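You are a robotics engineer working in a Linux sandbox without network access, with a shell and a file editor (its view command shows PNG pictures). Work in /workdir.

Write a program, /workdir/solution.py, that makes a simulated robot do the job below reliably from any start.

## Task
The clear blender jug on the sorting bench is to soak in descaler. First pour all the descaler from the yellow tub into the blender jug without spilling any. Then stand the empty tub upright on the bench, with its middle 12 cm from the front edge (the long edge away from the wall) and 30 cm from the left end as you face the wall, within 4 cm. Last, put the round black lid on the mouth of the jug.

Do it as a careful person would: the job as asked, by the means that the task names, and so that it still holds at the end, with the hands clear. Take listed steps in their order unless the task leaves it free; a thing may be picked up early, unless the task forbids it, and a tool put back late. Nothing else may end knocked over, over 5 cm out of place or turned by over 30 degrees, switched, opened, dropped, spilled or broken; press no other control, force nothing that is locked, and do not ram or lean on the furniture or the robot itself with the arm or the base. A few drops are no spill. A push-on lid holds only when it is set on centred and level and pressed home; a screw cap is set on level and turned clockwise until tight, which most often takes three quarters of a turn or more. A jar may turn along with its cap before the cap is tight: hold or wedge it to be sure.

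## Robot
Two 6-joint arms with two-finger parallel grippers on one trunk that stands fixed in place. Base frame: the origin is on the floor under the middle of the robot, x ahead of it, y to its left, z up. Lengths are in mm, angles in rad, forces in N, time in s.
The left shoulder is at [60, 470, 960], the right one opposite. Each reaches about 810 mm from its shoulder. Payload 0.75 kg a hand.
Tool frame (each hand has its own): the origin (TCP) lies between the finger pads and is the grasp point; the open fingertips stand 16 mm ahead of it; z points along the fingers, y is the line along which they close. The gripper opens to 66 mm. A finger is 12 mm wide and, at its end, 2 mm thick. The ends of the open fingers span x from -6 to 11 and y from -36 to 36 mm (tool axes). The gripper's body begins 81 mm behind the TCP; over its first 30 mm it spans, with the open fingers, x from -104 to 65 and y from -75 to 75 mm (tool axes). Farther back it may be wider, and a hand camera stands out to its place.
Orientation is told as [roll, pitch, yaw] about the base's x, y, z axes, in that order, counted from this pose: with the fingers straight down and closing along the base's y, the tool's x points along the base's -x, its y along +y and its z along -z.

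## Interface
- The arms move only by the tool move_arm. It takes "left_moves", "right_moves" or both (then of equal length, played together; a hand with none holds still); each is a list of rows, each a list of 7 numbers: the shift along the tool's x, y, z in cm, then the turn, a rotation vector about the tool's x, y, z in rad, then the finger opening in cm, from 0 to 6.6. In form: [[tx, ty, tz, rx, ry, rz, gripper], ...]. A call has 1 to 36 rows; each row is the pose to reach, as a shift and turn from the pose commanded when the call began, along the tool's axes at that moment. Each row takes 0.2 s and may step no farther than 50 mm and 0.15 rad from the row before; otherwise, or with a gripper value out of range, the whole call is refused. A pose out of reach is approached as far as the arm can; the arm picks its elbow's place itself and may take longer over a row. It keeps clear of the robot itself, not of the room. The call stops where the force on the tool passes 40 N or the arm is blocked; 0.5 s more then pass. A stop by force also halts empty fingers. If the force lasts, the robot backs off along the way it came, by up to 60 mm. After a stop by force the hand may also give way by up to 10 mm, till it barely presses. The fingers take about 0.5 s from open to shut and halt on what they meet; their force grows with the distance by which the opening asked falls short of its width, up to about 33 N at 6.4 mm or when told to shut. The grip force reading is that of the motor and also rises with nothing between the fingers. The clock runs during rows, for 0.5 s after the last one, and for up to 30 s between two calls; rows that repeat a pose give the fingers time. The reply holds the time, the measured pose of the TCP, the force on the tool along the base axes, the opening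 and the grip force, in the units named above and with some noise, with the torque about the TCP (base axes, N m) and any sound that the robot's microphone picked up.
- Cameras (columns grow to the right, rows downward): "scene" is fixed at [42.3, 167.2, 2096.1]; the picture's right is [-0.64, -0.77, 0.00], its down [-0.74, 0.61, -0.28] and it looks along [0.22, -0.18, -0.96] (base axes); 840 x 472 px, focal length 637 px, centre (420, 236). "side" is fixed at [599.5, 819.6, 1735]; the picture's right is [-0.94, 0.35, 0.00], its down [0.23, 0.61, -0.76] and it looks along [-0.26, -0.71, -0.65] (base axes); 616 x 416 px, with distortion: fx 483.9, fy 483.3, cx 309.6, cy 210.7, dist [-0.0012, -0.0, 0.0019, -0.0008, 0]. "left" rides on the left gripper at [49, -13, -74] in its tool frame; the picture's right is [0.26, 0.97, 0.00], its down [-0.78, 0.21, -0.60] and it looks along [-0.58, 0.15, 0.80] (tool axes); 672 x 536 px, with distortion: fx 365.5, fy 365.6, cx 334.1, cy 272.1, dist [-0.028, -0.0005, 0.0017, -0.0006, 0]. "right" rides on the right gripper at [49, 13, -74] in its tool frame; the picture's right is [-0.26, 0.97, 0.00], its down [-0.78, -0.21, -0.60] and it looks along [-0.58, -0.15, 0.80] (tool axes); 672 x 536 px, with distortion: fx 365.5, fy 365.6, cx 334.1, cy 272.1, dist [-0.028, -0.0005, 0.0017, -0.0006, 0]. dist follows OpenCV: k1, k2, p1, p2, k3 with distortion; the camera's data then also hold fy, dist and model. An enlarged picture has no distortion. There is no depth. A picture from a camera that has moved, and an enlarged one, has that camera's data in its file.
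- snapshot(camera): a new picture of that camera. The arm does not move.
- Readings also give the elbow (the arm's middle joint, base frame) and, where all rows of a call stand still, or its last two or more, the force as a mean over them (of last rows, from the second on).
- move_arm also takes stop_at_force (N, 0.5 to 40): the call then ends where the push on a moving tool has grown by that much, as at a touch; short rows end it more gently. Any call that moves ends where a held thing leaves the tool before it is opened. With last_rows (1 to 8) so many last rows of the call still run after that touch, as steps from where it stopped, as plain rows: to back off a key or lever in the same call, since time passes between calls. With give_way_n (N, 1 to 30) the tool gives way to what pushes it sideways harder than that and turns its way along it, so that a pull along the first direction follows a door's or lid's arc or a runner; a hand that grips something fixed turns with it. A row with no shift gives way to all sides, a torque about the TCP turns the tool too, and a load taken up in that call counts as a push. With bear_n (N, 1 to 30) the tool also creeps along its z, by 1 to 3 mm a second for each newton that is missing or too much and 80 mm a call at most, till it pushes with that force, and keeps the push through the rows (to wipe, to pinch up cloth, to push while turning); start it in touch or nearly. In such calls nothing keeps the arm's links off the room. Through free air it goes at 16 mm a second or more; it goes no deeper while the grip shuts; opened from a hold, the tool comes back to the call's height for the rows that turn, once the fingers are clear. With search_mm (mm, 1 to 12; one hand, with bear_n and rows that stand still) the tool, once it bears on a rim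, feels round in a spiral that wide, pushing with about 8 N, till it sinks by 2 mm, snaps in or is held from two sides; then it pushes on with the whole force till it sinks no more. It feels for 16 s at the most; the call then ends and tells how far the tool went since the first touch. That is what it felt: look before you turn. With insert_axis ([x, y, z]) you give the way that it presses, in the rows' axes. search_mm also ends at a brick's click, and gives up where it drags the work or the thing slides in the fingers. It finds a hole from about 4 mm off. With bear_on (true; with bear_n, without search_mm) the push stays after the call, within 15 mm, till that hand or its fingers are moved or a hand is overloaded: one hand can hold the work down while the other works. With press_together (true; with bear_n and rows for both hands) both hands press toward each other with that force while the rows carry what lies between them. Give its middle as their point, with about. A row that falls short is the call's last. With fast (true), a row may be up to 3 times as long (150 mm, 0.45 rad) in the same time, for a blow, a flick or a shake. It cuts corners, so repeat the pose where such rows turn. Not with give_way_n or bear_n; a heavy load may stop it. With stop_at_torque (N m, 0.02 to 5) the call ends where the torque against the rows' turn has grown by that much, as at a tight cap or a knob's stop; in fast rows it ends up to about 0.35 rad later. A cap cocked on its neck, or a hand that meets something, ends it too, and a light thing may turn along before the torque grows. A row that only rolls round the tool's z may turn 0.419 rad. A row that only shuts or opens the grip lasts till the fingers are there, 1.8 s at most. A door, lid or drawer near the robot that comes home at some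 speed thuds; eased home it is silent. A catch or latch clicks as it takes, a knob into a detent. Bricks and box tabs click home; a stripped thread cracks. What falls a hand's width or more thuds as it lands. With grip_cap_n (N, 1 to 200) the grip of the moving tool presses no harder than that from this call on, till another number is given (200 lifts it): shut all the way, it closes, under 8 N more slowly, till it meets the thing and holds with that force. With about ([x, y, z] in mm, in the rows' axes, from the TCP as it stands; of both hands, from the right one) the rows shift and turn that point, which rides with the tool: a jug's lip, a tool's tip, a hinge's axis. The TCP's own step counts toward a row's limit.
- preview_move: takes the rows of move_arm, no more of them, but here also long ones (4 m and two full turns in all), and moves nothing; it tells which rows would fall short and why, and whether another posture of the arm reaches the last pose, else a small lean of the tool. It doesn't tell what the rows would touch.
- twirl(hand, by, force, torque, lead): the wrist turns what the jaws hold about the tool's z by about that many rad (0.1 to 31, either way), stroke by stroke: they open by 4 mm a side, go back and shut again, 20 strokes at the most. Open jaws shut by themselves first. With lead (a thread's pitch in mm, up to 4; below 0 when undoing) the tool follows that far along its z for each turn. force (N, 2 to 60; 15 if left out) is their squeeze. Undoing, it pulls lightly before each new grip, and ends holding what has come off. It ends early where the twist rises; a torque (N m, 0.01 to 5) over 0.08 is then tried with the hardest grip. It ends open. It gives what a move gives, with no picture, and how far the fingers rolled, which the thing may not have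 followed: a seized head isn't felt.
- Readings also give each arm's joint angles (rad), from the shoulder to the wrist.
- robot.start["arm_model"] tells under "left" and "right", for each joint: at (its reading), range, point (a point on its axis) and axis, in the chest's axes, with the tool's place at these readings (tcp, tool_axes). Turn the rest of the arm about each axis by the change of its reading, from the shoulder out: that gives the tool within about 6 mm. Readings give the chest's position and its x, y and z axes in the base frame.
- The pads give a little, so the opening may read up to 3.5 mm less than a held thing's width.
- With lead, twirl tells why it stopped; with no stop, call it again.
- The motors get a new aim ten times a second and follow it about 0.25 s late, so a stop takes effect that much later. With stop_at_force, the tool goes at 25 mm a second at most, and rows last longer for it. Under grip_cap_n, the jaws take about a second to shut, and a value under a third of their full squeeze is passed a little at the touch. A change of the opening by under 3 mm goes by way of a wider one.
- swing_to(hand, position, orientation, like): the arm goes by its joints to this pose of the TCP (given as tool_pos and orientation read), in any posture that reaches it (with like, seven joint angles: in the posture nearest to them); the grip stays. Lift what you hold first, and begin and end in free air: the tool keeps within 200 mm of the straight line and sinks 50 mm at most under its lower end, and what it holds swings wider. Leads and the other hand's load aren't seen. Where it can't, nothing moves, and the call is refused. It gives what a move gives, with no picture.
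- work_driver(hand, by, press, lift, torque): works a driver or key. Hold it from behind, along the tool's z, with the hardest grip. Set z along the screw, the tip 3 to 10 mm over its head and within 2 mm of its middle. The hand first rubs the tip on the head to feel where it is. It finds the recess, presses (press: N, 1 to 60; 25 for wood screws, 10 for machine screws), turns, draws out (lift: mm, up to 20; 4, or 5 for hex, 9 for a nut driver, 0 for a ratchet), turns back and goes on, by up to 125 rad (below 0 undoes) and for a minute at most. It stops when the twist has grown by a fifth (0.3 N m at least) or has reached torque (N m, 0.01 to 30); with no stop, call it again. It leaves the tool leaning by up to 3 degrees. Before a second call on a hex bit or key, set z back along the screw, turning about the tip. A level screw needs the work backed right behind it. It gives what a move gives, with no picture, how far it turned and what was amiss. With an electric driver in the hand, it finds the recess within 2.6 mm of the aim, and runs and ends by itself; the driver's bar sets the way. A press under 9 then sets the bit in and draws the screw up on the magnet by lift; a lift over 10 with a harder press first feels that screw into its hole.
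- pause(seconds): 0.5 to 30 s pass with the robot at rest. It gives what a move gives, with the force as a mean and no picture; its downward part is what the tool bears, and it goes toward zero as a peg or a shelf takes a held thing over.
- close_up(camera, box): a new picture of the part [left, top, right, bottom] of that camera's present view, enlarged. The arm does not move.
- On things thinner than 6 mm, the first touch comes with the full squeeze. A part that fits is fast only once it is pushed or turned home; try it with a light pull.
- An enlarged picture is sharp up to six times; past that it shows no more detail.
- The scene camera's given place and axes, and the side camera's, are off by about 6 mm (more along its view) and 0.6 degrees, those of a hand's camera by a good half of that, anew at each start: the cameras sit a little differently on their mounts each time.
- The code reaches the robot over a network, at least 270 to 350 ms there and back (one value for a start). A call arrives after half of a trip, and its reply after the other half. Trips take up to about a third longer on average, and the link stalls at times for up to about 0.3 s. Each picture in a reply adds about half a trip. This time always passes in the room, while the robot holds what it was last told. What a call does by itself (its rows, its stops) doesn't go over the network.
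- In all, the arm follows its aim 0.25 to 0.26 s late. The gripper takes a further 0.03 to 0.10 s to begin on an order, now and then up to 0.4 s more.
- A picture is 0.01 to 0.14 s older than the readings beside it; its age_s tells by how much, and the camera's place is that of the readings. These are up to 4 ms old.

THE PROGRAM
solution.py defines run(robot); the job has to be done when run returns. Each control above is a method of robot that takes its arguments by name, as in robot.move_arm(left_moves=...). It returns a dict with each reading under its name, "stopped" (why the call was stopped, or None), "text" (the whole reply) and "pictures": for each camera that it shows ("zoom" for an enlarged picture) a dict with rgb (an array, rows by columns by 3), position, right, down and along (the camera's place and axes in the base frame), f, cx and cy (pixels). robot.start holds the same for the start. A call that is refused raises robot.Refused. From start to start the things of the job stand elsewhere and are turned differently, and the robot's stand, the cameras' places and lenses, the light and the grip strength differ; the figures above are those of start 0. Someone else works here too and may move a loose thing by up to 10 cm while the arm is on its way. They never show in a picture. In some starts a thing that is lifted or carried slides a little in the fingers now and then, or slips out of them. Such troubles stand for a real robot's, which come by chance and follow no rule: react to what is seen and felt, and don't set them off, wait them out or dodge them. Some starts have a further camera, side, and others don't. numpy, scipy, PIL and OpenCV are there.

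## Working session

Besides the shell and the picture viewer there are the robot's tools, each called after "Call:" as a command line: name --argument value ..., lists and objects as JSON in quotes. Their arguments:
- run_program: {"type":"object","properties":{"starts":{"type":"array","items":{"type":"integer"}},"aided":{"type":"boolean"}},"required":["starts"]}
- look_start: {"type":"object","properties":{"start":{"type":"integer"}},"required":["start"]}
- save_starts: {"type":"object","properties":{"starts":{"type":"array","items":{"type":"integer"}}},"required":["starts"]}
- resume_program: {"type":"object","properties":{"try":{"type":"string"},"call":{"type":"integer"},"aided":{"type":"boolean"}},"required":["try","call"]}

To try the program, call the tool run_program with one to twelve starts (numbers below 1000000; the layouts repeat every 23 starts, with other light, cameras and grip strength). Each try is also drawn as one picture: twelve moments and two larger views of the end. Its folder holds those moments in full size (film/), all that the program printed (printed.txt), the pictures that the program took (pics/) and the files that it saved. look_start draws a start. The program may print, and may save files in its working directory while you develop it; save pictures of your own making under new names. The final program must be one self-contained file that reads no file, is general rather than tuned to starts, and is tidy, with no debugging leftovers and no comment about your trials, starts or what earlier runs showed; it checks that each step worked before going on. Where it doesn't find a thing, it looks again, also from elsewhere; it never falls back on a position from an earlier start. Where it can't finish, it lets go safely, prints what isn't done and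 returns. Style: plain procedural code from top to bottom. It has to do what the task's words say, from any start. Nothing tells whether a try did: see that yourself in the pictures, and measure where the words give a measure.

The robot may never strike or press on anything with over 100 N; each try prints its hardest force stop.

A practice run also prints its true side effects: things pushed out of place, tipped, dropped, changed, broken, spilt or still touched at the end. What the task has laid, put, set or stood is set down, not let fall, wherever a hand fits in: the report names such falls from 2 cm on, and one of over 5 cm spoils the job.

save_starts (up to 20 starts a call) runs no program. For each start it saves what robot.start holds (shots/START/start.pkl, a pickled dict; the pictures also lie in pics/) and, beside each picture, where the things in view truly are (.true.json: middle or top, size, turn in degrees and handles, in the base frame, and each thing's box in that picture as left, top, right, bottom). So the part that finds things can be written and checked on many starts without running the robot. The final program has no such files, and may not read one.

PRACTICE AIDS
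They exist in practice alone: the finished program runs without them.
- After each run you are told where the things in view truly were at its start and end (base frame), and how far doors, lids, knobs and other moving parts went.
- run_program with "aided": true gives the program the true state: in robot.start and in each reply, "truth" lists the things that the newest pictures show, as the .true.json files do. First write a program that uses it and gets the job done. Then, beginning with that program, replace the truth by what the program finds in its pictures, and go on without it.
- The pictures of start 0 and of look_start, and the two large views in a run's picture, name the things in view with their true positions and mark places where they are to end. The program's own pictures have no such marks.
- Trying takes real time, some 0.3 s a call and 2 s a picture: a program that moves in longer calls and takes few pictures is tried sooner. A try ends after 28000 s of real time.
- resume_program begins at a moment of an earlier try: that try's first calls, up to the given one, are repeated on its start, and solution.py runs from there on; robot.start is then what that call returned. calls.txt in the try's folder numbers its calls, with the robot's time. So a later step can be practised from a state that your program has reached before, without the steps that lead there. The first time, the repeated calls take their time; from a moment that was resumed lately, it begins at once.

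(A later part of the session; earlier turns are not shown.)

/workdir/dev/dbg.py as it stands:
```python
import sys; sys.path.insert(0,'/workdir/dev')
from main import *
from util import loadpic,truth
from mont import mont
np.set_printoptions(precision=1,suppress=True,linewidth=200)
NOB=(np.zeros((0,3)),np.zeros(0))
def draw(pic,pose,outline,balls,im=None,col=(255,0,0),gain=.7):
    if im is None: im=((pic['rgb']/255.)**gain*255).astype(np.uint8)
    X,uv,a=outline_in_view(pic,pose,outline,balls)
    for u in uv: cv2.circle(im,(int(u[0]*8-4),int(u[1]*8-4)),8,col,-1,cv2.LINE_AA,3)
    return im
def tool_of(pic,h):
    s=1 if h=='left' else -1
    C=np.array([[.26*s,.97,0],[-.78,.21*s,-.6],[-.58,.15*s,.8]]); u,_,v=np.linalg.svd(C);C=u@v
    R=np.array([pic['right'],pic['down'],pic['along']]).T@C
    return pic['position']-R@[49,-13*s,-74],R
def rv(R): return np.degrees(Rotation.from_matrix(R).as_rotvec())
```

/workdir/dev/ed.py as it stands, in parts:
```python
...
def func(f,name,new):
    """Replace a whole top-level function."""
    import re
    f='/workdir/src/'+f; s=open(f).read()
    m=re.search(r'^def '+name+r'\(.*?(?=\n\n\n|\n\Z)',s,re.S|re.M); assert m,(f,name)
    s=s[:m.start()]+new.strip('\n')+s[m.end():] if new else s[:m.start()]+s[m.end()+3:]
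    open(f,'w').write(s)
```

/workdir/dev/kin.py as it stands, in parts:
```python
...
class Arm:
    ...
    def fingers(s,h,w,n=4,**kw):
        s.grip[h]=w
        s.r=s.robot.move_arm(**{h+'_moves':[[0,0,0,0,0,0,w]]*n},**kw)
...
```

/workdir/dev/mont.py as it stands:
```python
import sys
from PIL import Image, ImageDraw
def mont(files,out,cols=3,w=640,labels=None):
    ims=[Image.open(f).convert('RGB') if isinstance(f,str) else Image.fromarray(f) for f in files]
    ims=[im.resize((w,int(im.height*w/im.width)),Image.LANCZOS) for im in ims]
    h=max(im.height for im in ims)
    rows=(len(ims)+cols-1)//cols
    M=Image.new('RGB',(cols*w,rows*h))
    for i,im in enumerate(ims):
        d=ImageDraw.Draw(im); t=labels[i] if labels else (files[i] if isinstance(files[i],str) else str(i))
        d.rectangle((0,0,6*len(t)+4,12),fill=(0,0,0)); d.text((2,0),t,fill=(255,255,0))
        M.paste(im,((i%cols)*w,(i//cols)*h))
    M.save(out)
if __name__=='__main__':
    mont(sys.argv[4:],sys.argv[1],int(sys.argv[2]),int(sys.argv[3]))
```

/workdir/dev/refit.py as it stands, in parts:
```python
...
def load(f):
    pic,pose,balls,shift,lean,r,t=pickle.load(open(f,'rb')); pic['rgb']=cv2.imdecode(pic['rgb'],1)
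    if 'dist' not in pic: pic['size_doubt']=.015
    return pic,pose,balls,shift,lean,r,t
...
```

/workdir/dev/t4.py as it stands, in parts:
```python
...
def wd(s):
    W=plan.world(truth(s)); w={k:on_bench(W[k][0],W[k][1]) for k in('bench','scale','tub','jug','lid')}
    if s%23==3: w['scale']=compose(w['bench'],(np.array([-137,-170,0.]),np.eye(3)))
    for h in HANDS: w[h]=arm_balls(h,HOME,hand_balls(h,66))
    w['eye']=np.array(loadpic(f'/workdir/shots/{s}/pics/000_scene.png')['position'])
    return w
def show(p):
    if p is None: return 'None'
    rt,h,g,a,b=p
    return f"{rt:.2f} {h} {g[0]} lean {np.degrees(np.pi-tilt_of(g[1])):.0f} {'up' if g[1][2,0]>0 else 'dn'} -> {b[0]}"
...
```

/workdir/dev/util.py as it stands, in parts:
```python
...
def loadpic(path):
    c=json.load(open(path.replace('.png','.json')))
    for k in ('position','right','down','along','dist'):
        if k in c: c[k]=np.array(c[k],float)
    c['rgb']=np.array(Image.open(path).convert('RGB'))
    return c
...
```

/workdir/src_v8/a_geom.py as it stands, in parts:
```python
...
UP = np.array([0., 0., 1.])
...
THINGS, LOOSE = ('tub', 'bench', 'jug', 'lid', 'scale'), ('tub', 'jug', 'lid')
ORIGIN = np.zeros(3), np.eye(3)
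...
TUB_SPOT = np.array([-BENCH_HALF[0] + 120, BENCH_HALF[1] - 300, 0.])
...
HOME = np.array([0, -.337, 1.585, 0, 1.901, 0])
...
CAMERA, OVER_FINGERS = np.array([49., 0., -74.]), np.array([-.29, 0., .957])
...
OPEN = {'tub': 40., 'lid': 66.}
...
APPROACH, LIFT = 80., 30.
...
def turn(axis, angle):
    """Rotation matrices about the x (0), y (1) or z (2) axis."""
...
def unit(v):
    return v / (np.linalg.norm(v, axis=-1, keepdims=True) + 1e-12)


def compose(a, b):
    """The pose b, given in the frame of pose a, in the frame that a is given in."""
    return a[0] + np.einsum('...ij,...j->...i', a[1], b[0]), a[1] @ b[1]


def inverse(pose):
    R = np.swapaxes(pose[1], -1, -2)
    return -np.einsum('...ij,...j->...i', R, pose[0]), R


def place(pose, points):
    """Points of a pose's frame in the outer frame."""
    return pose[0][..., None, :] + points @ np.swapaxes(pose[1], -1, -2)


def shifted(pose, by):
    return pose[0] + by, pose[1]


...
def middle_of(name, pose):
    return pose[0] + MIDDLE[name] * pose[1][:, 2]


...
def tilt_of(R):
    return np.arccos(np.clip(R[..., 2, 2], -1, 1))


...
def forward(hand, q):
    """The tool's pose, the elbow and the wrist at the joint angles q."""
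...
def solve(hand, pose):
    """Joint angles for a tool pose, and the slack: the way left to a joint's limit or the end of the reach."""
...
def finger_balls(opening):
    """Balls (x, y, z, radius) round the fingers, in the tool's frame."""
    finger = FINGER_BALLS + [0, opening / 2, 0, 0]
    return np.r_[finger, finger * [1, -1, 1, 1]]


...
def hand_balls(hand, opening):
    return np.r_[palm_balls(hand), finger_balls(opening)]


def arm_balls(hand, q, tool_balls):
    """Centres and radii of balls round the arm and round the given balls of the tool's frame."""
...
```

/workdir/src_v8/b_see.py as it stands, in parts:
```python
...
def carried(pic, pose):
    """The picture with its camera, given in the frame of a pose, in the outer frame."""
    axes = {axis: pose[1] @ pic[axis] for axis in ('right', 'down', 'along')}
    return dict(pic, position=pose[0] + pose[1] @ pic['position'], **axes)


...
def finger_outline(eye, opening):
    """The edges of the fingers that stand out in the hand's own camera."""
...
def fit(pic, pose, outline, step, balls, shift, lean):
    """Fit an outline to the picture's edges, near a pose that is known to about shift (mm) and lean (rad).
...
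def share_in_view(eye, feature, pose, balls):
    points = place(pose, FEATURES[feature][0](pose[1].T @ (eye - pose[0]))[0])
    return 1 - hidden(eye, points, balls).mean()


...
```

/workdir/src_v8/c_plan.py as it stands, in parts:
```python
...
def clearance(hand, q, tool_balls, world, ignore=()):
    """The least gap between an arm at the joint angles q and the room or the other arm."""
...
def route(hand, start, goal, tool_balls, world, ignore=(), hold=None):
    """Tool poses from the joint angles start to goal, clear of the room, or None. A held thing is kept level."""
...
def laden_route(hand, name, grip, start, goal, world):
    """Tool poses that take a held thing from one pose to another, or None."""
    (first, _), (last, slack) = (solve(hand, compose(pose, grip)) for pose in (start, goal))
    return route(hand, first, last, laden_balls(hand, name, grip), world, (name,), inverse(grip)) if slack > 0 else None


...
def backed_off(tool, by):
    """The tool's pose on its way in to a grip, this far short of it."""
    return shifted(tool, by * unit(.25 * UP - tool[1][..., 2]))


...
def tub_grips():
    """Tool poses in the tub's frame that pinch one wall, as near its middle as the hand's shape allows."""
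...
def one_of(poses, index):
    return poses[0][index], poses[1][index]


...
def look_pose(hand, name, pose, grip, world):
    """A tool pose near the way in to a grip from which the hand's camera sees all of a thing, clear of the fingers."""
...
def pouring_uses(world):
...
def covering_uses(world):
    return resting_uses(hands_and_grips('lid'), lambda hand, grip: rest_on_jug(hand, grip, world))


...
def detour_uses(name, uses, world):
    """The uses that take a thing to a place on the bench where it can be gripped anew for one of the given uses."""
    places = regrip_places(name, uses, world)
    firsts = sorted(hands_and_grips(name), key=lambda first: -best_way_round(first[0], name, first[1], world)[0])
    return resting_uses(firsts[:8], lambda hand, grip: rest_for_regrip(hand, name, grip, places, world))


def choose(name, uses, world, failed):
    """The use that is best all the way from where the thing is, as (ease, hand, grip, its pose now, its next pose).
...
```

```bash
cd /workdir/dev; cat t4.py | head -40; cat slides.py; cat ../runs/043_start106/pics/040_left.json; cat util.py | head -40
```

```text
from dbg import *
import plan,time
def wd(s):
    W=plan.world(truth(s)); w={k:on_bench(W[k][0],W[k][1]) for k in('bench','scale','tub','jug','lid')}
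    if s%23==3: w['scale']=compose(w['bench'],(np.array([-137,-170,0.]),np.eye(3)))
    for h in HANDS: w[h]=arm_balls(h,HOME,hand_balls(h,66))
    w['eye']=np.array(loadpic(f'/workdir/shots/{s}/pics/000_scene.png')['position'])
    return w
def show(p):
    if p is None: return 'None'
    rt,h,g,a,b=p
    return f"{rt:.2f} {h} {g[0]} lean {np.degrees(np.pi-tilt_of(g[1])):.0f} {'up' if g[1][2,0]>0 else 'dn'} -> {b[0]}"
if __name__=='__main__':
  for s in range(23):
    w=wd(s);t=time.time();u=pouring_uses(w);p=choose('tub',u,w,[])
    print(s,'tub',len(u),show(p),round(time.time()-t,1))
    if p is None or p[0]<.55: print('      detour',show(choose('tub',detour_uses('tub',u,w),w,[])),round(time.time()-t,1))
    w['tub']=compose(w['bench'],(TUB_SPOT,np.eye(3)));t=time.time()
    eye=loadpic(f'/workdir/shots/{s}/pics/000_scene.png')['position']
    u=covering_uses(w);p=choose('lid',u,w,[])
    print(s,'lid',len(u),show(p),round(time.time()-t,1))
    if p is None or p[0]<.55: print('      detour',show(choose('lid',detour_uses('lid',u,w),w,[])),round(time.time()-t,1))
import sys,re,glob,numpy as np
for r in sys.argv[1:]:
  for f in sorted(glob.glob(f'runs/{r}*/log.txt')):
    L=open(f).read().split('\n'); print('==',f); w0=None
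    for i,l in enumerate(L):
        if l.startswith('check_hold'):
            p=L[i-1]; m=re.search(r' d \[(.*?)\] \[(.*?)\]',p)
            d,a=[np.array(x.split(),float) for x in m.groups()]
            if np.hypot(d[0],d[2])>2.5 or abs(a[1])>2.5 or 'False' in l: print(p[:150])
        m=re.search(r'#(\d+) .* w ([\d.]+) ([\d.]+)',l)
        if m and l.startswith('   #'):
            w,F=float(m[2]),float(m[3])
            if w0 and w0[1]>15 and w<60 and abs(w-40)>1 and (abs(w-w0[0])>.25 or F<15): print('   width',m[1],w0,(w,F))
            w0=(w,F)
{"position": [343.8, -88.8, 1041.8], "right": [-0.4718, -0.8759, 0.1005], "down": [-0.8582, 0.4823, 0.1758], "along": [-0.2024, -0.0033, -0.9793], "f": 365.5, "cx": 334.1, "cy": 272.1, "fy": 365.6, "dist": [-0.028, -0.0005, 0.0017, -0.0006, 0], "model": "radial", "age_s": 0.035}import json,pickle,numpy as np,cv2
from PIL import Image
def loadpic(path):
    c=json.load(open(path.replace('.png','.json')))
    for k in ('position','right','down','along','dist'):
        if k in c: c[k]=np.array(c[k],float)
    c['rgb']=np.array(Image.open(path).convert('RGB'))
    return c
def truth(s):
    return {x['name']:x for x in json.load(open(f'/workdir/shots/{s%23}/pics/000_scene.true.json'))['things']}
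def proj(c,p):
    d=np.asarray(p,float)-c['position']; z=d@c['along']
    x=(d@c['right'])/z; y=(d@c['down'])/z
    if 'dist' in c:
        k1,k2,p1,p2,k3=c['dist']; r2=x*x+y*y; g=1+k1*r2+k2*r2*r2+k3*r2**3
        x,y=x*g+2*p1*x*y+p2*(r2+2*x*x),y*g+p1*(r2+2*y*y)+2*p2*x*y
    return np.stack([c['cx']+c['f']*x,c['cy']+c.get('fy',c['f'])*y],-1)
def back(c,uv,z):
    uv=np.asarray(uv,float)
    d=c['along']+np.multiply.outer((uv[...,0]-c['cx'])/c['f'],c['right'])+np.multiply.outer((uv[...,1]-c['cy'])/c.get('fy',c['f']),c['down'])
    return c['position']+d*((z-c['position'][2])/d[...,2])[...,None]
def ortho(c,z,x0,x1,y0,y1,res):
    xs=np.arange(x1,x0,-res); ys=np.arange(y1,y0,-res)
    X,Y=np.meshgrid(xs,ys,indexing='ij')
    uv=proj(c,np.stack([X,Y,np.full_like(X,z)],-1)).astype(np.float32)
    return cv2.remap(c['rgb'],uv[...,0]-.5,uv[...,1]-.5,cv2.INTER_CUBIC)
def poly(img,uv,col=(255,0,0),closed=True,s=1):
    cv2.polylines(img,[np.round((np.asarray(uv)*s-.5)*16).astype(np.int32)],closed,col,1,cv2.LINE_AA,4)
def circ(c,r,n=72):
    a=np.linspace(0,2*np.pi,n,endpoint=False)
    return np.asarray(c,float)+r*np.stack([np.cos(a),np.sin(a),0*a],-1)
def rect(c,a,b,yaw):
    u=np.array([np.cos(yaw),np.sin(yaw),0]);v=np.array([-np.sin(yaw),np.cos(yaw),0])
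    return np.array([np.asarray(c,float)+sa*a/2*u+sb*b/2*v for sa,sb in((1,1),(1,-1),(-1,-1),(-1,1))])
```

```bash
cd /workdir/dev; cat dbg.py; cat > t39.py <<'E'
from t4 import *
D='/workdir/runs/043_start106/pics/'
p0=loadpic(D+'000_left.png'); home=(np.array([300.5,470.1,1158.]),forward('left',HOME)[0][1])
cam=carried(p0,inverse(home))
f,q=fit(cam,ORIGIN,lambda eye: finger_outline(eye,66),dark_step,(np.zeros((0,3)),np.zeros(0)),4,.006); cam=carried(cam,inverse(f)); print(q,f[0])
fb=finger_balls(2.7); balls=(fb[:,:3],fb[:,3]+3)
grips=[g for g in tub_grips() if abs(g[0][1]-48.6)<.3 and abs(np.degrees(np.pi-tilt_of(g[1]))-25)<1 and g[1][2,0]>0]
for g in grips:
  pose=inverse(g)
  for n in ('038','040'):
    pic=dict(cam,rgb=loadpic(D+n+'_left.png')['rgb'])
    best=None
    for wd_ in (1,2,4,6):
      for dz in (0,8,16,22):
        st=compose(inverse(g),(np.array([0,0,-dz]),np.eye(3)))
        r,q=fit(pic,st,tub_outline,yellow_step,balls,np.array([2,1,2])*wd_,np.array([.005,.03,.005])*wd_)
        if best is None or q>best[0]: best=q,r
    gg=inverse(best[1]); print(n,g[0],'q %.2f'%best[0],'tcp in tub',gg[0],'tip',place(gg,np.array([[4.5,0,16.]]))[0],'lean %.1f'%np.degrees(np.pi-tilt_of(gg[1])))
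# clearance at look pose
w=wd(14)
print({k:w[k][0] for k in THINGS})
u=pouring_uses(w);p=choose('tub',u,w,[]); print(show(p))
_,h,g,pose,goal=p
lp=look_pose(h,'tub',pose,g,w); q=solve(h,lp)[0]; print(lp[0],clearance(h,q,hand_balls(h,40),w))
E
python3 t39.py; cd ..; python3 dev/slides.py 03 04 | head -80
```

```text
import sys; sys.path.insert(0,'/workdir/dev')
from main import *
from util import loadpic,truth
from mont import mont
np.set_printoptions(precision=1,suppress=True,linewidth=200)
NOB=(np.zeros((0,3)),np.zeros(0))
def draw(pic,pose,outline,balls,im=None,col=(255,0,0),gain=.7):
    if im is None: im=((pic['rgb']/255.)**gain*255).astype(np.uint8)
    X,uv,a=outline_in_view(pic,pose,outline,balls)
    for u in uv: cv2.circle(im,(int(u[0]*8-4),int(u[1]*8-4)),8,col,-1,cv2.LINE_AA,3)
    return im
def tool_of(pic,h):
    s=1 if h=='left' else -1
    C=np.array([[.26*s,.97,0],[-.78,.21*s,-.6],[-.58,.15*s,.8]]); u,_,v=np.linalg.svd(C);C=u@v
    R=np.array([pic['right'],pic['down'],pic['along']]).T@C
    return pic['position']-R@[49,-13*s,-74],R
def rv(R): return np.degrees(Rotation.from_matrix(R).as_rotvec())
1.0 [-4.2 -0.6  3.7]
038 [ 0.  48.6 68. ] q 0.98 tcp in tub [-1.6 48.2 68.8] tip [-12.5  48.2  56.2] lean 25.1
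040 [ 0.  48.6 68. ] q 1.00 tcp in tub [-8.6 50.3 72.3] tip [-19.8  50.3  60. ] lean 26.7
038 [ 0.  48.6 68. ] q 0.26 tcp in tub [-1.9 49.8 67.9] tip [ 8.5 49.8 54.9] lean 23.2
040 [ 0.  48.6 68. ] q 0.21 tcp in tub [ 0.1 49.5 67.9] tip [10.9 49.5 55.3] lean 25.0
{'tub': array([368., -44., 860.]), 'bench': array([ 480., -120.,  860.]), 'jug': array([339.8, 137. , 860. ]), 'lid': array([582.,  83., 860.]), 'scale': array([ 373., -290.,  860.])}
0.69 left [ 0.  48.6 68. ] lean 35 dn -> [ 239.   142.8 1126. ]
[ 294.    22.6 1075.3] 23.433077341802225
== runs/030_start14/log.txt
== runs/031_start14/log.txt
== runs/032_start14/log.txt
== runs/033_start14/log.txt
== runs/034_start14/log.txt
== runs/035_start14/log.txt
== runs/036_start14/log.txt
== runs/037_start14/log.txt
== runs/038_start26/log.txt
 fit #69 tub hand q 0.93 n 46 d [4.1 0.6 2.4] [-0.1  0.5  0.1] at [ 42.  -63.3   7.1] tilt 131.2 TRUE [ 265.  112. 1188.] yaw 20.0 tilt 17
 fit #119 lid hand q 0.69 n 98 d [-1.8 -2.6  4.2] [ 1.2  1.9 -5.4] at [15.9 -2.9 20. ] tilt 117.9 TRUE [715. 197. 879.] yaw -158.0 tilt 0
 fit #122 lid hand q 0.61 n 110 d [ 1.6 -1.5 -3.5] [ 0.2  1.  -0.4] at [19.6 -1.4 11.7] tilt 119.3 TRUE [716. 196. 911.] yaw -159.0 tilt 0
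== runs/038_start47/log.txt
 fit #122 lid hand q 0.53 n 127 d [-9.9  3.6 17.3] [ 0.8  1.9 -1.3] at [ 6.8  2.7 34.3] tilt 117.5 TRUE [631. -13. 879.] yaw -90.0 tilt 0
 fit #125 lid hand q 0.68 n 101 d [-1.9 -0.8  2.8] [ 0.2 -0.3 -0.2] at [14.5 -1.5 18.8] tilt 119.3 TRUE [632. -13. 910.] yaw -91.0 tilt 1
 fit #133 lid hand q 0.54 n 129 d [-8.7  0.9 16.6] [-0.2  1.6  0.2] at [ 7.9  0.5 33. ] tilt 117.5 TRUE [ 362.   62. 1104.] yaw -70.0 tilt 2
== runs/039_start46/log.txt
 fit #52 tub hand q 0.70 n 87 d [-2.5  0.4 -0.3] [-0.  -1.6  0. ] at [ 23.  -48.5  18.2] tilt 132.4 TRUE [ 361.  237. 1177.] yaw -81.0 tilt 66
   width 54 (2.7, 26.9) (2.4, 27.3)
 fit #62 tub hand q 0.91 n 80 d [-2.2 -0.1  1.2] [ 0.1 -3.  -0.1] at [ 23.4 -49.   20.9] tilt 136.0 TRUE [ 339.  226. 1172.] yaw -68.0 tilt 102
 fit #68 tub hand q 0.94 n 80 d [ 4.1 -0.4  5.2] [-0.1 -2.4 -0.1] at [ 27.5 -49.4  26.1] tilt 138.4 TRUE [ 394.  248. 1169.] yaw -92.0 tilt 15
 fit #73 tub hand q 0.96 n 75 d [ 3.  -0.1  2.8] [-0.1 -0.3 -0. ] at [ 30.5 -49.5  28.9] tilt 138.6 TRUE [355. -45. 931.] yaw 10.0 tilt 2
 fit #114 lid hand q 0.68 n 168 d [-3.2 -2.3  7.5] [ 1.4  5.9 -1.3] at [15.2 -2.7 23.2] tilt 113.3 TRUE [646.  76. 879.] yaw -120.0 tilt 0
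== runs/039_start48/log.txt
   width 57 (2.6, 33.2) (2.3, 33.0)
 fit #125 lid hand q 0.59 n 127 d [-2.7  0.1  4.6] [-0.2  2.2  0.4] at [15.5 -0.3 22.7] tilt 121.7 TRUE [ 653. -107.  910.] yaw 174.0 tilt 1
== runs/039_start49/log.txt
 fit #121 lid hand q 0.66 n 110 d [-1.3  5.2  3.3] [ 2.1  2.2 -4.7] at [17.7  4.7 18.7] tilt 117.1 TRUE [715. 198. 879.] yaw -158.0 tilt 0
 fit #124 lid hand q 0.54 n 113 d [ 2.2 -0.4 -0.7] [-0.2  3.7  0.4] at [20.1 -0.7 13.4] tilt 118.5 TRUE [717. 198. 913.] yaw -158.0 tilt 1
== runs/039_start50/log.txt
   width 25 (2.7, 27.8) (0.0, 21.6)
== runs/039_start51/log.txt
 fit #49 tub hand q 0.80 n 83 d [ 0.4 -0.4  2.7] [0.1 2.5 0.5] at [ 31.3 -63.9  13.1] tilt 126.6 TRUE [ 275.   85. 1172.] yaw 34.0 tilt 57
 fit #57 tub hand q 0.51 n 82 d [ 2.2 -0.1 -1.1] [-0.   1.1 -0.1] at [ 32.8 -63.9   9.9] tilt 127.7 TRUE [ 276.   84. 1167.] yaw 44.0 tilt 83
 fit #120 lid hand q 0.43 n 157 d [-4.8  0.1  8.3] [-0.   4.2  0.2] at [14.   0.2 25.1] tilt 120.5 TRUE [ 590. -130.  911.] yaw 148.0 tilt 1
== runs/039_start52/log.txt
 fit #20 tub hand q 0.88 n 54 d [ 7.   0.9 12.8] [0.3 4.8 0.6] at [ 7.5 49.2 40.3] tilt 174.8 TRUE [ 389. -111.  905.] yaw 105.0 tilt 0
   width 94 (2.7, 29.9) (2.3, 29.4)
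 fit #156 lid hand q 0.57 n 111 d [1.1 5.3 0.5] [-0.8  3.2  2.7] at [19.5  5.8 15.5] tilt 116.2 TRUE [681. -95. 879.] yaw -27.0 tilt 0
== runs/039_start53/log.txt
== runs/039_start54/log.txt
== runs/039_start62/log.txt
 fit #26 tub hand q 0.92 n 60 d [1.1 0.3 4. ] [0.1 1.8 0. ] at [ 0.  63.2 32.4] tilt 178.0 TRUE [ 363. -123.  929.] yaw 0.0 tilt 3
 fit #94 tub hand q 0.63 n 68 d [-2.   0.6  4.7] [ 0.2  1.6 -0.2] at [29.7 63.4 13. ] tilt 128.1 TRUE [ 419.   30. 1179.] yaw -21.0 tilt 56
 fit #98 tub hand q 0.16 n 70 d [-1.5  0.3 -2.4] [-0.1  1.4 -0. ] at [30.  63.2  6. ] tilt 128.3 TRUE [ 421.   32. 1179.] yaw -28.0 tilt 67
   width 166 (50.2, 22.5) (49.8, 21.8)
== runs/039_start64/log.txt
 fit #94 tub hand q 0.51 n 49 d [-0.6  0.1 -0.6] [0.  0.5 0. ] at [19.8 62.2 22.5] tilt 144.5 TRUE [ 379.   98. 1190.] yaw 162.0 tilt 65
 fit #98 tub hand q 0.21 n 48 d [-1.8  0.9 -1.6] [-0.2 -1.1 -0.1] at [18.5 63.  21.5] tilt 146.1 TRUE [ 382.  101. 1184.] yaw 149.0 tilt 81
 fit #110 tub hand q 0.91 n 50 d [ 3.4 -0.4  4.2] [ 0.1  1.2 -0.1] at [22.3 62.5 26.2] tilt 144.0 TRUE [ 352.   71. 1177.] yaw -177.0 tilt 13
== runs/039_start67/log.txt
 fit #160 lid hand q 0.73 n 176 d [ 3.6  2.6 -2.8] [0.4 4.2 0.4] at [22.5  0.9 10.7] tilt 110.1 TRUE [ 677. -196.  880.] yaw -1.0 tilt 0
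== runs/039_start68/log.txt
 fit #75 tub hand q 0.53 n 67 d [ 7.9 -0.4  1. ] [-0.   3.1 -0.3] at [29.1 47.7 17.8] tilt 126.6 TRUE [ 184.  211. 1154.] yaw -59.0 tilt 15
 fit #81 tub hand q 1.00 n 54 d [13.4 -0.2  7.7] [ 0.3  3.4 -0.4] at [34.6 47.9 24.6] tilt 126.3 TRUE [ 225.  170. 1169.] yaw -62.0 tilt 33
 fit #119 tub hand q 0.92 n 75 d [11.2 -1.8 12.6] [ 0.9 -3.5 -0.9] at [46.3 46.4 36.7] tilt 129.6 TRUE [340. -97. 918.] yaw -39.0 tilt 5
== runs/044_start106/log.txt
 fit #52 tub hand q 0.80 n 54 d [3.1 0.1 5.5] [-0.   3.  -0.1] at [ -9.7 -49.5  36. ] tilt 163.6 TRUE [ 294.   78. 1181.] yaw 95.0 tilt 48
   width 66 (2.7, 24.3) (2.4, 23.8)
 fit #80 tub hand q 0.76 n 52 d [ 1.7 -0.   2.7] [-0.   1.5 -0. ] at [ -9.2 -49.9  38.7] tilt 164.1 TRUE [ 270.   64. 1165.] yaw 84.0 tilt 17
 fit #90 tub hand q 0.92 n 61 d [-11.7   0.8   4.6] [-0.1  2.7 -0. ] at [-20.6 -49.   43.8] tilt 167.1 TRUE [ 261.   82. 1170.] yaw 84.0 tilt 35
 fit #116 tub hand q 0.88 n 59 d [-1.3 -0.4 -2.5] [ 0.1 -2.  -0.1] at [-22.5 -49.4  40.2] tilt 164.4 TRUE [ 297.  132. 1195.] yaw 180.0 tilt 101
   width 224 (51.0, 24.2) (50.7, 23.1)
   width 225 (50.7, 23.1) (49.6, 21.7)
```

```bash
cd /workdir/dev; cat > t40.py <<'E'
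from t4 import *
import pickle,os
P={}
if os.path.exists('plans.pkl'): P=pickle.load(open('plans.pkl','rb'))
for s in range(23):
    w=wd(s)
    if s not in P:
        u=pouring_uses(w);p=choose('tub',u,w,[])
        if p is None or p[0]<.55:
            d=choose('tub',detour_uses('tub',u,w),w,[])
            if d and (p is None or d[0]>p[0]+.2): p=d
        w2=dict(w,tub=compose(w['bench'],(TUB_SPOT,np.eye(3))))
        u=covering_uses(w2);l=choose('lid',u,w2,[])
        if l is None or l[0]<.55:
            d=choose('lid',detour_uses('lid',u,w2),w2,[])
            if d and (l is None or d[0]>l[0]+.2): l=d
        P[s]=p,l; pickle.dump(P,open('plans.pkl','wb'))
    out=f'{s:2d}'
    for name,p in zip(('tub','lid'),P[s]):
        if name=='lid': w=dict(w,tub=compose(w['bench'],(TUB_SPOT,np.eye(3))))
        rt,h,g,pose,goal=p
        lp=look_pose(h,name,pose,g,w); q,sl=solve(h,lp); B=hand_balls(h,OPEN[name])
        r=route(h,HOME,q,B,w); 
        rc=clearance(h,solve(h,r)[0],B,w).min() if r else -1
        qi=solve(h,backed_off(compose(pose,g),APPROACH))[0]
        r2=route(h,q,qi,B,w); rc2=clearance(h,solve(h,r2)[0],B,w).min() if r2 else -1
        eye=lp[0]+lp[1]@CAMERA; ray=middle_of(name,pose)-eye
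        lr=laden_route(h,name,g,shifted(pose,LIFT*UP),goal,w)
        out+=f' | {name} {rt:.2f} {h[0]} look gap {clearance(h,q,B,w):3.0f} slack {sl:.2f} dist {np.linalg.norm(ray):.0f} steep {-unit(ray)[2]:.2f} route {rc:3.0f} then {rc2:3.0f} carry {np.linalg.norm(np.diff(lr[0],axis=0),axis=1).sum():4.0f}'
    print(out,flush=True)
E
timeout 570 python3 t40.py
```

```text
 0 | tub 1.00 l look gap  36 slack 0.32 dist 245 steep 0.41 route  36 then  33 carry  488 | lid 0.81 l look gap  87 slack 0.16 dist 285 steep 0.68 route  87 then  56 carry  483
 1 | tub 0.53 r look gap  25 slack 0.17 dist 245 steep 0.79 route  25 then  25 carry  760 | lid 0.69 r look gap  39 slack 0.17 dist 285 steep 0.68 route  39 then  39 carry  427
 2 | tub 0.46 r look gap  99 slack 0.40 dist 285 steep 0.79 route  79 then  37 carry  854 | lid 0.87 r look gap  31 slack 0.65 dist 245 steep 0.55 route  31 then  31 carry  554
 3 | tub 0.45 r look gap  77 slack 0.21 dist 285 steep 0.63 route  77 then  33 carry  484 | lid 0.85 l look gap  52 slack 0.62 dist 285 steep 0.55 route  52 then  52 carry  585
 4 | tub 0.99 l look gap  63 slack 0.75 dist 285 steep 0.72 route  45 then  38 carry  454 | lid 0.65 r look gap  25 slack 0.28 dist 205 steep 0.47 route  25 then  25 carry  483
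 5 | tub 0.57 r look gap  26 slack 0.38 dist 205 steep 0.85 route  26 then  26 carry  859 | lid 0.77 r look gap  46 slack 0.38 dist 205 steep 0.62 route  46 then  33 carry  462
 6 | tub 0.58 r look gap  34 slack 0.21 dist 205 steep 0.96 route  34 then  34 carry   22 | lid 0.60 r look gap  42 slack 0.63 dist 285 steep 0.47 route  42 then  39 carry  466
 7 | tub 0.85 r look gap  63 slack 0.28 dist 205 steep 0.96 route  48 then  51 carry   26 | lid 0.92 r look gap  32 slack 0.42 dist 285 steep 0.68 route  32 then  32 carry  546
 8 | tub 0.78 l look gap  10 slack 0.26 dist 285 steep 0.60 route  10 then  10 carry  589 | lid 0.89 r look gap  55 slack 0.72 dist 285 steep 0.62 route  48 then  55 carry  518
 9 | tub 0.62 r look gap  23 slack 0.11 dist 245 steep 0.81 route  23 then  23 carry  426 | lid 0.92 r look gap  69 slack 0.15 dist 285 steep 0.68 route  67 then  42 carry  482
10 | tub 0.57 r look gap  46 slack 0.52 dist 285 steep 0.81 route  46 then  28 carry  481 | lid 0.98 r look gap  80 slack 0.72 dist 285 steep 0.55 route  57 then  55 carry  520
11 | tub 0.65 r look gap  27 slack 0.59 dist 285 steep 0.92 route  27 then  26 carry  768 | lid 0.93 r look gap  51 slack 0.39 dist 285 steep 0.68 route  51 then  48 carry  490
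12 | tub 0.67 r look gap  34 slack 0.24 dist 245 steep 0.81 route  34 then  33 carry  456 | lid 1.00 r look gap  74 slack 0.74 dist 285 steep 0.55 route  59 then  49 carry  455
13 | tub 0.61 r look gap  64 slack 0.57 dist 285 steep 0.63 route  64 then  33 carry  465 | lid 0.95 r look gap  52 slack 0.63 dist 285 steep 0.55 route  52 then  42 carry  458
```

```bash
cd /workdir/dev; uptime; timeout 575 python3 t40.py | tail -9
```

```text
 21:25:47 up 16:50,  0 users,  load average: 0.90, 0.90, 0.57
14 | tub 0.69 l look gap  23 slack 0.40 dist 285 steep 0.80 route  23 then  23 carry  462 | lid 1.00 l look gap  76 slack 0.64 dist 285 steep 0.62 route  76 then  61 carry  475
15 | tub 0.79 l look gap  34 slack 0.47 dist 205 steep 0.85 route  34 then  34 carry  515 | lid 0.76 r look gap  44 slack 0.18 dist 285 steep 0.68 route  44 then  44 carry  495
16 | tub 0.77 r look gap  22 slack 0.17 dist 205 steep 1.00 route  22 then  22 carry  349 | lid 0.55 r look gap  29 slack 0.51 dist 245 steep 0.47 route  29 then  29 carry  451
17 | tub 0.85 r look gap  40 slack 0.54 dist 285 steep 0.85 route  40 then  40 carry  192 | lid 0.90 r look gap  58 slack 0.20 dist 285 steep 0.68 route  57 then  50 carry  514
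18 | tub 0.95 r look gap  59 slack 0.25 dist 285 steep 0.85 route  50 then  49 carry   57 | lid 0.31 r look gap  61 slack 0.23 dist 285 steep 0.62 route  49 then  38 carry  456
19 | tub 0.59 r look gap 126 slack 0.42 dist 285 steep 0.92 route 105 then  37 carry  792 | lid 0.83 r look gap  43 slack 0.65 dist 245 steep 0.62 route  43 then  43 carry  494
20 | tub 0.85 r look gap 111 slack 0.48 dist 285 steep 1.00 route  83 then  51 carry  189 | lid 0.96 r look gap  61 slack 0.27 dist 285 steep 0.68 route  61 then  52 carry  453
21 | tub 0.65 r look gap 104 slack 0.23 dist 245 steep 0.96 route  89 then  49 carry   29 | lid 0.67 r look gap  59 slack 0.44 dist 285 steep 0.47 route  49 then  45 carry  536
22 | tub 0.95 r look gap  36 slack 0.49 dist 285 steep 0.85 route  36 then  36 carry  148 | lid 0.89 l look gap  83 slack 0.20 dist 285 steep 0.68 route  83 then  53 carry  489
```

```bash
cd /workdir/dev; cat ed.py; python3 - <<'E'
from ed import *
func('c_plan','look_pose','''def look_pose(hand, name, pose, grip, world):
    """A tool pose near the way in to a grip from which the hand's camera sees all of a thing, clear of the fingers.

    It leaves a wide berth, because up to this look the arm and the scene camera may disagree by some centimetres.
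    """
    yaw, pitch, away = np.array([*product((0, -.35, .35, -.7, .7), (0, -.26, .26, -.52, .52), (325, 285, 245, 205))]).T
    R, way_in = turn(2, yaw) @ pose[1] @ grip[1] @ turn(1, pitch), backed_off(compose(pose, grip), APPROACH)
    ray = R @ OVER_FINGERS
    poses = middle_of(name, pose) - away[:, None] * ray - R @ CAMERA, R
    q, slack = solve(hand, poses)
    rating = np.minimum(slack / .15, clearance(hand, q, hand_balls(hand, OPEN[name]), world) / 55)
    view = np.interp(-ray[:, 2], (0, .7, .9, 1), (0, .7, .7, .5)) - np.abs(away - 285) / 1000
    merit = 1.5 * np.minimum(rating, 1) + view - .3 * np.abs(q - solve(hand, way_in)[0]).max(1) - .1 * np.abs(yaw)
    return one_of(poses, np.where(rating > .2, merit, -np.inf).argmax()) if rating.max() > .2 else way_in
''')
E
cd ..; python3 dev/build.py; cd dev; timeout 570 python3 t40.py
```

```text
def sub(f,a,b,n=1):
    f='/workdir/src/'+f; s=open(f).read(); assert s.count(a)==n,(f,a,s.count(a)); open(f,'w').write(s.replace(a,b))
def func(f,name,new):
    """Replace a whole top-level function."""
    import re
    f='/workdir/src/'+f; s=open(f).read()
    m=re.search(r'^def '+name+r'\(.*?(?=\n\n\n|\n\Z)',s,re.S|re.M); assert m,(f,name)
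    s=s[:m.start()]+new.strip('\n')+s[m.end():] if new else s[:m.start()]+s[m.end()+3:]
    open(f,'w').write(s)
cone_outline unused {'eye'}
 0 | tub 1.00 l look gap  36 slack 0.32 dist 245 steep 0.41 route  36 then  33 carry  488 | lid 0.81 l look gap  87 slack 0.16 dist 285 steep 0.68 route  87 then  56 carry  483
 1 | tub 0.53 r look gap  25 slack 0.17 dist 245 steep 0.79 route  25 then  25 carry  760 | lid 0.69 r look gap  39 slack 0.17 dist 285 steep 0.68 route  39 then  39 carry  427
 2 | tub 0.46 r look gap  99 slack 0.40 dist 285 steep 0.79 route  79 then  37 carry  854 | lid 0.87 r look gap  31 slack 0.65 dist 245 steep 0.55 route  31 then  31 carry  554
 3 | tub 0.45 r look gap  77 slack 0.21 dist 285 steep 0.63 route  77 then  33 carry  484 | lid 0.85 l look gap  52 slack 0.62 dist 285 steep 0.55 route  52 then  52 carry  585
 4 | tub 0.99 l look gap  63 slack 0.75 dist 285 steep 0.72 route  45 then  38 carry  454 | lid 0.65 r look gap  25 slack 0.28 dist 205 steep 0.47 route  25 then  25 carry  483
 5 | tub 0.57 r look gap  26 slack 0.38 dist 205 steep 0.85 route  26 then  26 carry  859 | lid 0.77 r look gap  46 slack 0.38 dist 205 steep 0.62 route  46 then  33 carry  462
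 6 | tub 0.58 r look gap  34 slack 0.21 dist 205 steep 0.96 route  34 then  34 carry   22 | lid 0.60 r look gap  42 slack 0.63 dist 285 steep 0.47 route  42 then  39 carry  466
 7 | tub 0.85 r look gap  63 slack 0.28 dist 205 steep 0.96 route  48 then  51 carry   26 | lid 0.92 r look gap  32 slack 0.42 dist 285 steep 0.68 route  32 then  32 carry  546
 8 | tub 0.78 l look gap  10 slack 0.26 dist 285 steep 0.60 route  10 then  10 carry  589 | lid 0.89 r look gap  55 slack 0.72 dist 285 steep 0.62 route  48 then  55 carry  518
 9 | tub 0.62 r look gap  23 slack 0.11 dist 245 steep 0.81 route  23 then  23 carry  426 | lid 0.92 r look gap  69 slack 0.15 dist 285 steep 0.68 route  67 then  42 carry  482
10 | tub 0.57 r look gap  46 slack 0.52 dist 285 steep 0.81 route  46 then  28 carry  481 | lid 0.98 r look gap  80 slack 0.72 dist 285 steep 0.55 route  57 then  55 carry  520
11 | tub 0.65 r look gap  27 slack 0.59 dist 285 steep 0.92 route  27 then  26 carry  768 | lid 0.93 r look gap  51 slack 0.39 dist 285 steep 0.68 route  51 then  48 carry  490
12 | tub 0.67 r look gap  34 slack 0.24 dist 245 steep 0.81 route  34 then  33 carry  456 | lid 1.00 r look gap  74 slack 0.74 dist 285 steep 0.55 route  59 then  49 carry  455
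13 | tub 0.61 r look gap  64 slack 0.57 dist 285 steep 0.63 route  64 then  33 carry  465 | lid 0.95 r look gap  52 slack 0.63 dist 285 steep 0.55 route  52 then  42 carry  458
14 | tub 0.69 l look gap  23 slack 0.40 dist 285 steep 0.80 route  23 then  23 carry  462 | lid 1.00 l look gap  76 slack 0.64 dist 285 steep 0.62 route  76 then  61 carry  475
15 | tub 0.79 l look gap  34 slack 0.47 dist 205 steep 0.85 route  34 then  34 carry  515 | lid 0.76 r look gap  44 slack 0.18 dist 285 steep 0.68 route  44 then  44 carry  495
16 | tub 0.77 r look gap  22 slack 0.17 dist 205 steep 1.00 route  22 then  22 carry  349 | lid 0.55 r look gap  29 slack 0.51 dist 245 steep 0.47 route  29 then  29 carry  451
17 | tub 0.85 r look gap  40 slack 0.54 dist 285 steep 0.85 route  40 then  40 carry  192 | lid 0.90 r look gap  58 slack 0.20 dist 285 steep 0.68 route  57 then  50 carry  514
18 | tub 0.95 r look gap  59 slack 0.25 dist 285 steep 0.85 route  50 then  49 carry   57 | lid 0.31 r look gap  61 slack 0.23 dist 285 steep 0.62 route  49 then  38 carry  456
19 | tub 0.59 r look gap 126 slack 0.42 dist 285 steep 0.92 route 105 then  37 carry  792 | lid 0.83 r look gap  43 slack 0.65 dist 245 steep 0.62 route  43 then  43 carry  494
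20 | tub 0.85 r look gap 111 slack 0.48 dist 285 steep 1.00 route  83 then  51 carry  189 | lid 0.96 r look gap  61 slack 0.27 dist 285 steep 0.68 route  61 then  52 carry  453
21 | tub 0.65 r look gap 104 slack 0.23 dist 245 steep 0.96 route  89 then  49 carry   29 | lid 0.67 r look gap  59 slack 0.44 dist 285 steep 0.47 route  49 then  45 carry  536
22 | tub 0.95 r look gap  36 slack 0.49 dist 285 steep 0.85 route  36 then  36 carry  148 | lid 0.89 l look gap  83 slack 0.20 dist 285 steep 0.68 route  83 then  53 carry  489Traceback (most recent call last):
  File "<stdin>", line 2, in <module>
  File "/workdir/dev/ed.py", line 6, in func
    f='/workdir/src/'+f; s=open(f).read()
                           ~~~~^^^
FileNotFoundError: [Errno 2] No such file or directory: '/workdir/src/c_plan'
```

```bash
cd /workdir/dev; python3 - <<'E'
from ed import *
func('c_plan.py','look_pose','''def look_pose(hand, name, pose, grip, world):
    """A tool pose near the way in to a grip from which the hand's camera sees all of a thing, clear of the fingers.

    It leaves a wide berth, because up to this look the arm and the scene camera may disagree by some centimetres.
    """
    yaw, pitch, away = np.array([*product((0, -.35, .35, -.7, .7), (0, -.26, .26, -.52, .52), (325, 285, 245, 205))]).T
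    R, way_in = turn(2, yaw) @ pose[1] @ grip[1] @ turn(1, pitch), backed_off(compose(pose, grip), APPROACH)
    ray = R @ OVER_FINGERS
    poses = middle_of(name, pose) - away[:, None] * ray - R @ CAMERA, R
    q, slack = solve(hand, poses)
    rating = np.minimum(slack / .15, clearance(hand, q, hand_balls(hand, OPEN[name]), world) / 55)
    view = np.interp(-ray[:, 2], (0, .7, .9, 1), (0, .7, .7, .5)) - np.abs(away - 285) / 1000
    merit = 1.5 * np.minimum(rating, 1) + view - .3 * np.abs(q - solve(hand, way_in)[0]).max(1) - .1 * np.abs(yaw)
    return one_of(poses, np.where(rating > .2, merit, -np.inf).argmax()) if rating.max() > .2 else way_in
''')
E
cd ..; python3 dev/build.py; cd dev; timeout 570 python3 t40.py
```

```text
cone_outline unused {'eye'}
 0 | tub 1.00 l look gap  75 slack 0.64 dist 285 steep 0.63 route  47 then  33 carry  488 | lid 0.81 l look gap  88 slack 0.16 dist 285 steep 0.68 route  88 then  56 carry  483
 1 | tub 0.53 r look gap  66 slack 0.47 dist 285 steep 0.92 route  66 then  37 carry  760 | lid 0.69 r look gap  59 slack 0.25 dist 325 steep 0.68 route  59 then  50 carry  427
 2 | tub 0.46 r look gap  99 slack 0.40 dist 285 steep 0.79 route  79 then  37 carry  854 | lid 0.87 r look gap  60 slack 0.25 dist 325 steep 0.74 route  60 then  34 carry  554
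 3 | tub 0.45 r look gap  77 slack 0.21 dist 285 steep 0.63 route  77 then  33 carry  484 | lid 0.85 l look gap  67 slack 0.60 dist 245 steep 0.55 route  49 then  54 carry  585
 4 | tub 0.99 l look gap  63 slack 0.75 dist 285 steep 0.72 route  45 then  38 carry  454 | lid 0.65 r look gap  58 slack 0.50 dist 325 steep 0.68 route  58 then  27 carry  483
 5 | tub 0.57 r look gap  56 slack 0.73 dist 285 steep 0.96 route  56 then  40 carry  859 | lid 0.77 r look gap  63 slack 0.75 dist 285 steep 0.62 route  46 then  33 carry  462
 6 | tub 0.58 r look gap  95 slack 0.28 dist 285 steep 1.00 route  65 then  48 carry   22 | lid 0.60 r look gap  55 slack 0.66 dist 325 steep 0.47 route  55 then  39 carry  466
 7 | tub 0.85 r look gap  63 slack 0.28 dist 205 steep 0.96 route  48 then  51 carry   26 | lid 0.92 r look gap  71 slack 0.75 dist 285 steep 0.68 route  43 then  41 carry  546
 8 | tub 0.78 l look gap  67 slack 0.22 dist 285 steep 0.92 route  61 then  32 carry  589 | lid 0.89 r look gap  55 slack 0.72 dist 285 steep 0.62 route  47 then  55 carry  518
 9 | tub 0.62 r look gap  70 slack 0.64 dist 285 steep 0.63 route  70 then  33 carry  426 | lid 0.92 r look gap  68 slack 0.16 dist 285 steep 0.68 route  68 then  42 carry  482
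10 | tub 0.57 r look gap  56 slack 0.61 dist 245 steep 0.81 route  55 then  28 carry  481 | lid 0.98 r look gap  80 slack 0.71 dist 285 steep 0.55 route  57 then  55 carry  520
11 | tub 0.65 r look gap  74 slack 0.38 dist 285 steep 0.92 route  74 then  26 carry  768 | lid 0.93 r look gap  67 slack 0.43 dist 325 steep 0.68 route  57 then  48 carry  490
12 | tub 0.67 r look gap  67 slack 0.34 dist 285 steep 0.81 route  67 then  33 carry  456 | lid 1.00 r look gap  74 slack 0.74 dist 285 steep 0.55 route  59 then  48 carry  455
13 | tub 0.61 r look gap  64 slack 0.57 dist 285 steep 0.63 route  64 then  33 carry  465 | lid 0.95 r look gap  64 slack 0.66 dist 325 steep 0.55 route  60 then  42 carry  458
14 | tub 0.69 l look gap  57 slack 0.18 dist 285 steep 0.80 route  44 then  25 carry  462 | lid 1.00 l look gap  76 slack 0.64 dist 285 steep 0.62 route  76 then  61 carry  475
15 | tub 0.79 l look gap  54 slack 0.68 dist 245 steep 0.85 route  46 then  40 carry  515 | lid 0.76 r look gap  53 slack 0.53 dist 325 steep 0.47 route  47 then  43 carry  495
16 | tub 0.77 r look gap  75 slack 0.49 dist 285 steep 0.97 route  75 then  51 carry  349 | lid 0.55 r look gap  50 slack 0.34 dist 325 steep 0.68 route  49 then  42 carry  451
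17 | tub 0.85 r look gap  58 slack 0.67 dist 205 steep 0.85 route  48 then  49 carry  192 | lid 0.90 r look gap  59 slack 0.20 dist 285 steep 0.68 route  50 then  50 carry  514
18 | tub 0.95 r look gap  59 slack 0.25 dist 285 steep 0.85 route  50 then  49 carry   57 | lid 0.31 r look gap  60 slack 0.24 dist 285 steep 0.61 route  60 then  38 carry  456
19 | tub 0.59 r look gap  60 slack 0.29 dist 285 steep 0.79 route  60 then  37 carry  792 | lid 0.83 r look gap  51 slack 0.46 dist 205 steep 0.62 route  48 then  51 carry  494
20 | tub 0.85 r look gap 111 slack 0.48 dist 285 steep 1.00 route  83 then  51 carry  189 | lid 0.96 r look gap  62 slack 0.28 dist 285 steep 0.68 route  62 then  52 carry  453
21 | tub 0.65 r look gap 104 slack 0.23 dist 245 steep 0.96 route  89 then  49 carry   29 | lid 0.67 r look gap  58 slack 0.44 dist 285 steep 0.47 route  49 then  45 carry  536
22 | tub 0.95 r look gap  58 slack 0.72 dist 205 steep 0.85 route  51 then  51 carry  148 | lid 0.89 l look gap  83 slack 0.21 dist 285 steep 0.68 route  83 then  53 carry  489
```

```bash
cd /workdir/dev; cat > t41.py <<'E'
from t4 import *
import pickle,os
P=pickle.load(open('plans.pkl','rb'))
for s in range(23):
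  out=f'{s:2d}'
  for k,name in enumerate(('tub','lid')):
    out+=' | '+name
    for s2 in (s,s+23,s+46,s+69):
        w=wd(s2)
        if name=='lid': w=dict(w,tub=compose(w['bench'],(TUB_SPOT,np.eye(3))))
        rt,h,g,pose,goal=P[s][k]
        lp=look_pose(h,name,pose,g,w); q,sl=solve(h,lp); B=hand_balls(h,OPEN[name])
        c,r=arm_balls(h,q,B)
        out+=f' {share_in_view(w["eye"],name,pose,(c,r+15)):.2f}/{clearance(h,q,B,w):3.0f}'
  print(out)
E
timeout 570 python3 t41.py
```

```text
 0 | tub 0.60/ 75 1.00/ 75 1.00/ 75 1.00/ 75 | lid 0.92/ 88 0.90/ 88 0.69/ 88 0.77/ 88
 1 | tub 0.94/ 66 1.00/ 66 1.00/ 66 1.00/ 66 | lid 1.00/ 59 1.00/ 59 1.00/ 59 1.00/ 59
 2 | tub 1.00/ 99 1.00/ 99 1.00/ 99 1.00/ 99 | lid 0.67/ 60 0.72/ 60 0.74/ 60 0.70/ 60
 3 | tub 1.00/ 77 1.00/ 77 1.00/ 77 1.00/ 77 | lid 0.91/ 67 0.87/ 67 0.77/ 67 1.00/ 67
 4 | tub 0.59/ 63 0.77/ 63 0.69/ 63 1.00/ 63 | lid 1.00/ 58 0.73/ 58 1.00/ 58 1.00/ 58
 5 | tub 0.64/ 56 0.80/ 56 1.00/ 56 0.87/ 56 | lid 0.64/ 63 0.68/ 63 1.00/ 63 0.72/ 63
 6 | tub 0.53/ 95 0.23/ 95 0.56/ 95 0.78/ 95 | lid 0.91/ 55 1.00/ 55 1.00/ 55 1.00/ 55
 7 | tub 0.50/ 63 0.35/ 63 0.03/ 63 0.66/ 63 | lid 1.00/ 71 0.82/ 71 0.74/ 71 0.52/ 71
 8 | tub 0.82/ 67 1.00/ 67 1.00/ 67 1.00/ 67 | lid 1.00/ 55 0.87/ 55 1.00/ 55 1.00/ 55
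 9 | tub 1.00/ 70 0.63/ 70 1.00/ 70 0.75/ 70 | lid 0.56/ 68 0.24/ 68 0.77/ 68 0.64/ 68
10 | tub 0.99/ 56 0.77/ 56 1.00/ 56 0.85/ 56 | lid 1.00/ 80 0.84/ 80 1.00/ 80 0.68/ 80
11 | tub 1.00/ 74 1.00/ 74 1.00/ 74 1.00/ 74 | lid 0.71/ 67 0.66/ 67 0.80/ 67 0.94/ 67
12 | tub 0.88/ 67 0.93/ 67 0.55/ 67 0.85/ 67 | lid 1.00/ 74 1.00/ 74 0.76/ 74 1.00/ 74
13 | tub 1.00/ 64 0.70/ 64 1.00/ 64 1.00/ 64 | lid 1.00/ 64 0.85/ 64 1.00/ 64 1.00/ 64
14 | tub 1.00/ 57 0.78/ 57 0.72/ 57 0.84/ 57 | lid 1.00/ 76 1.00/ 76 1.00/ 76 1.00/ 76
15 | tub 0.88/ 54 0.73/ 54 0.90/ 54 1.00/ 54 | lid 0.76/ 53 0.91/ 53 1.00/ 53 1.00/ 53
16 | tub 0.81/ 75 0.95/ 75 1.00/ 75 0.57/ 75 | lid 0.81/ 50 1.00/ 50 1.00/ 50 0.79/ 50
17 | tub 0.69/ 58 0.76/ 58 0.08/ 58 0.76/ 58 | lid 0.30/ 59 1.00/ 59 0.71/ 59 0.55/ 59
18 | tub 0.23/ 59 0.64/ 59 0.16/ 59 0.91/ 59 | lid 0.74/ 60 0.77/ 60 0.72/ 60 0.50/ 60
19 | tub 1.00/ 60 1.00/ 60 1.00/ 60 1.00/ 60 | lid 0.29/ 51 0.71/ 51 0.59/ 51 0.66/ 51
20 | tub 0.90/111 0.79/111 0.54/111 0.26/111 | lid 1.00/ 62 0.44/ 62 0.71/ 62 0.60/ 62
21 | tub 0.51/104 0.53/104 0.30/104 0.14/104 | lid 0.89/ 58 1.00/ 58 1.00/ 58 1.00/ 58
22 | tub 0.51/ 58 0.66/ 58 0.74/ 58 0.35/ 58 | lid 0.93/ 83 0.79/ 83 1.00/ 83 1.00/ 83
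```

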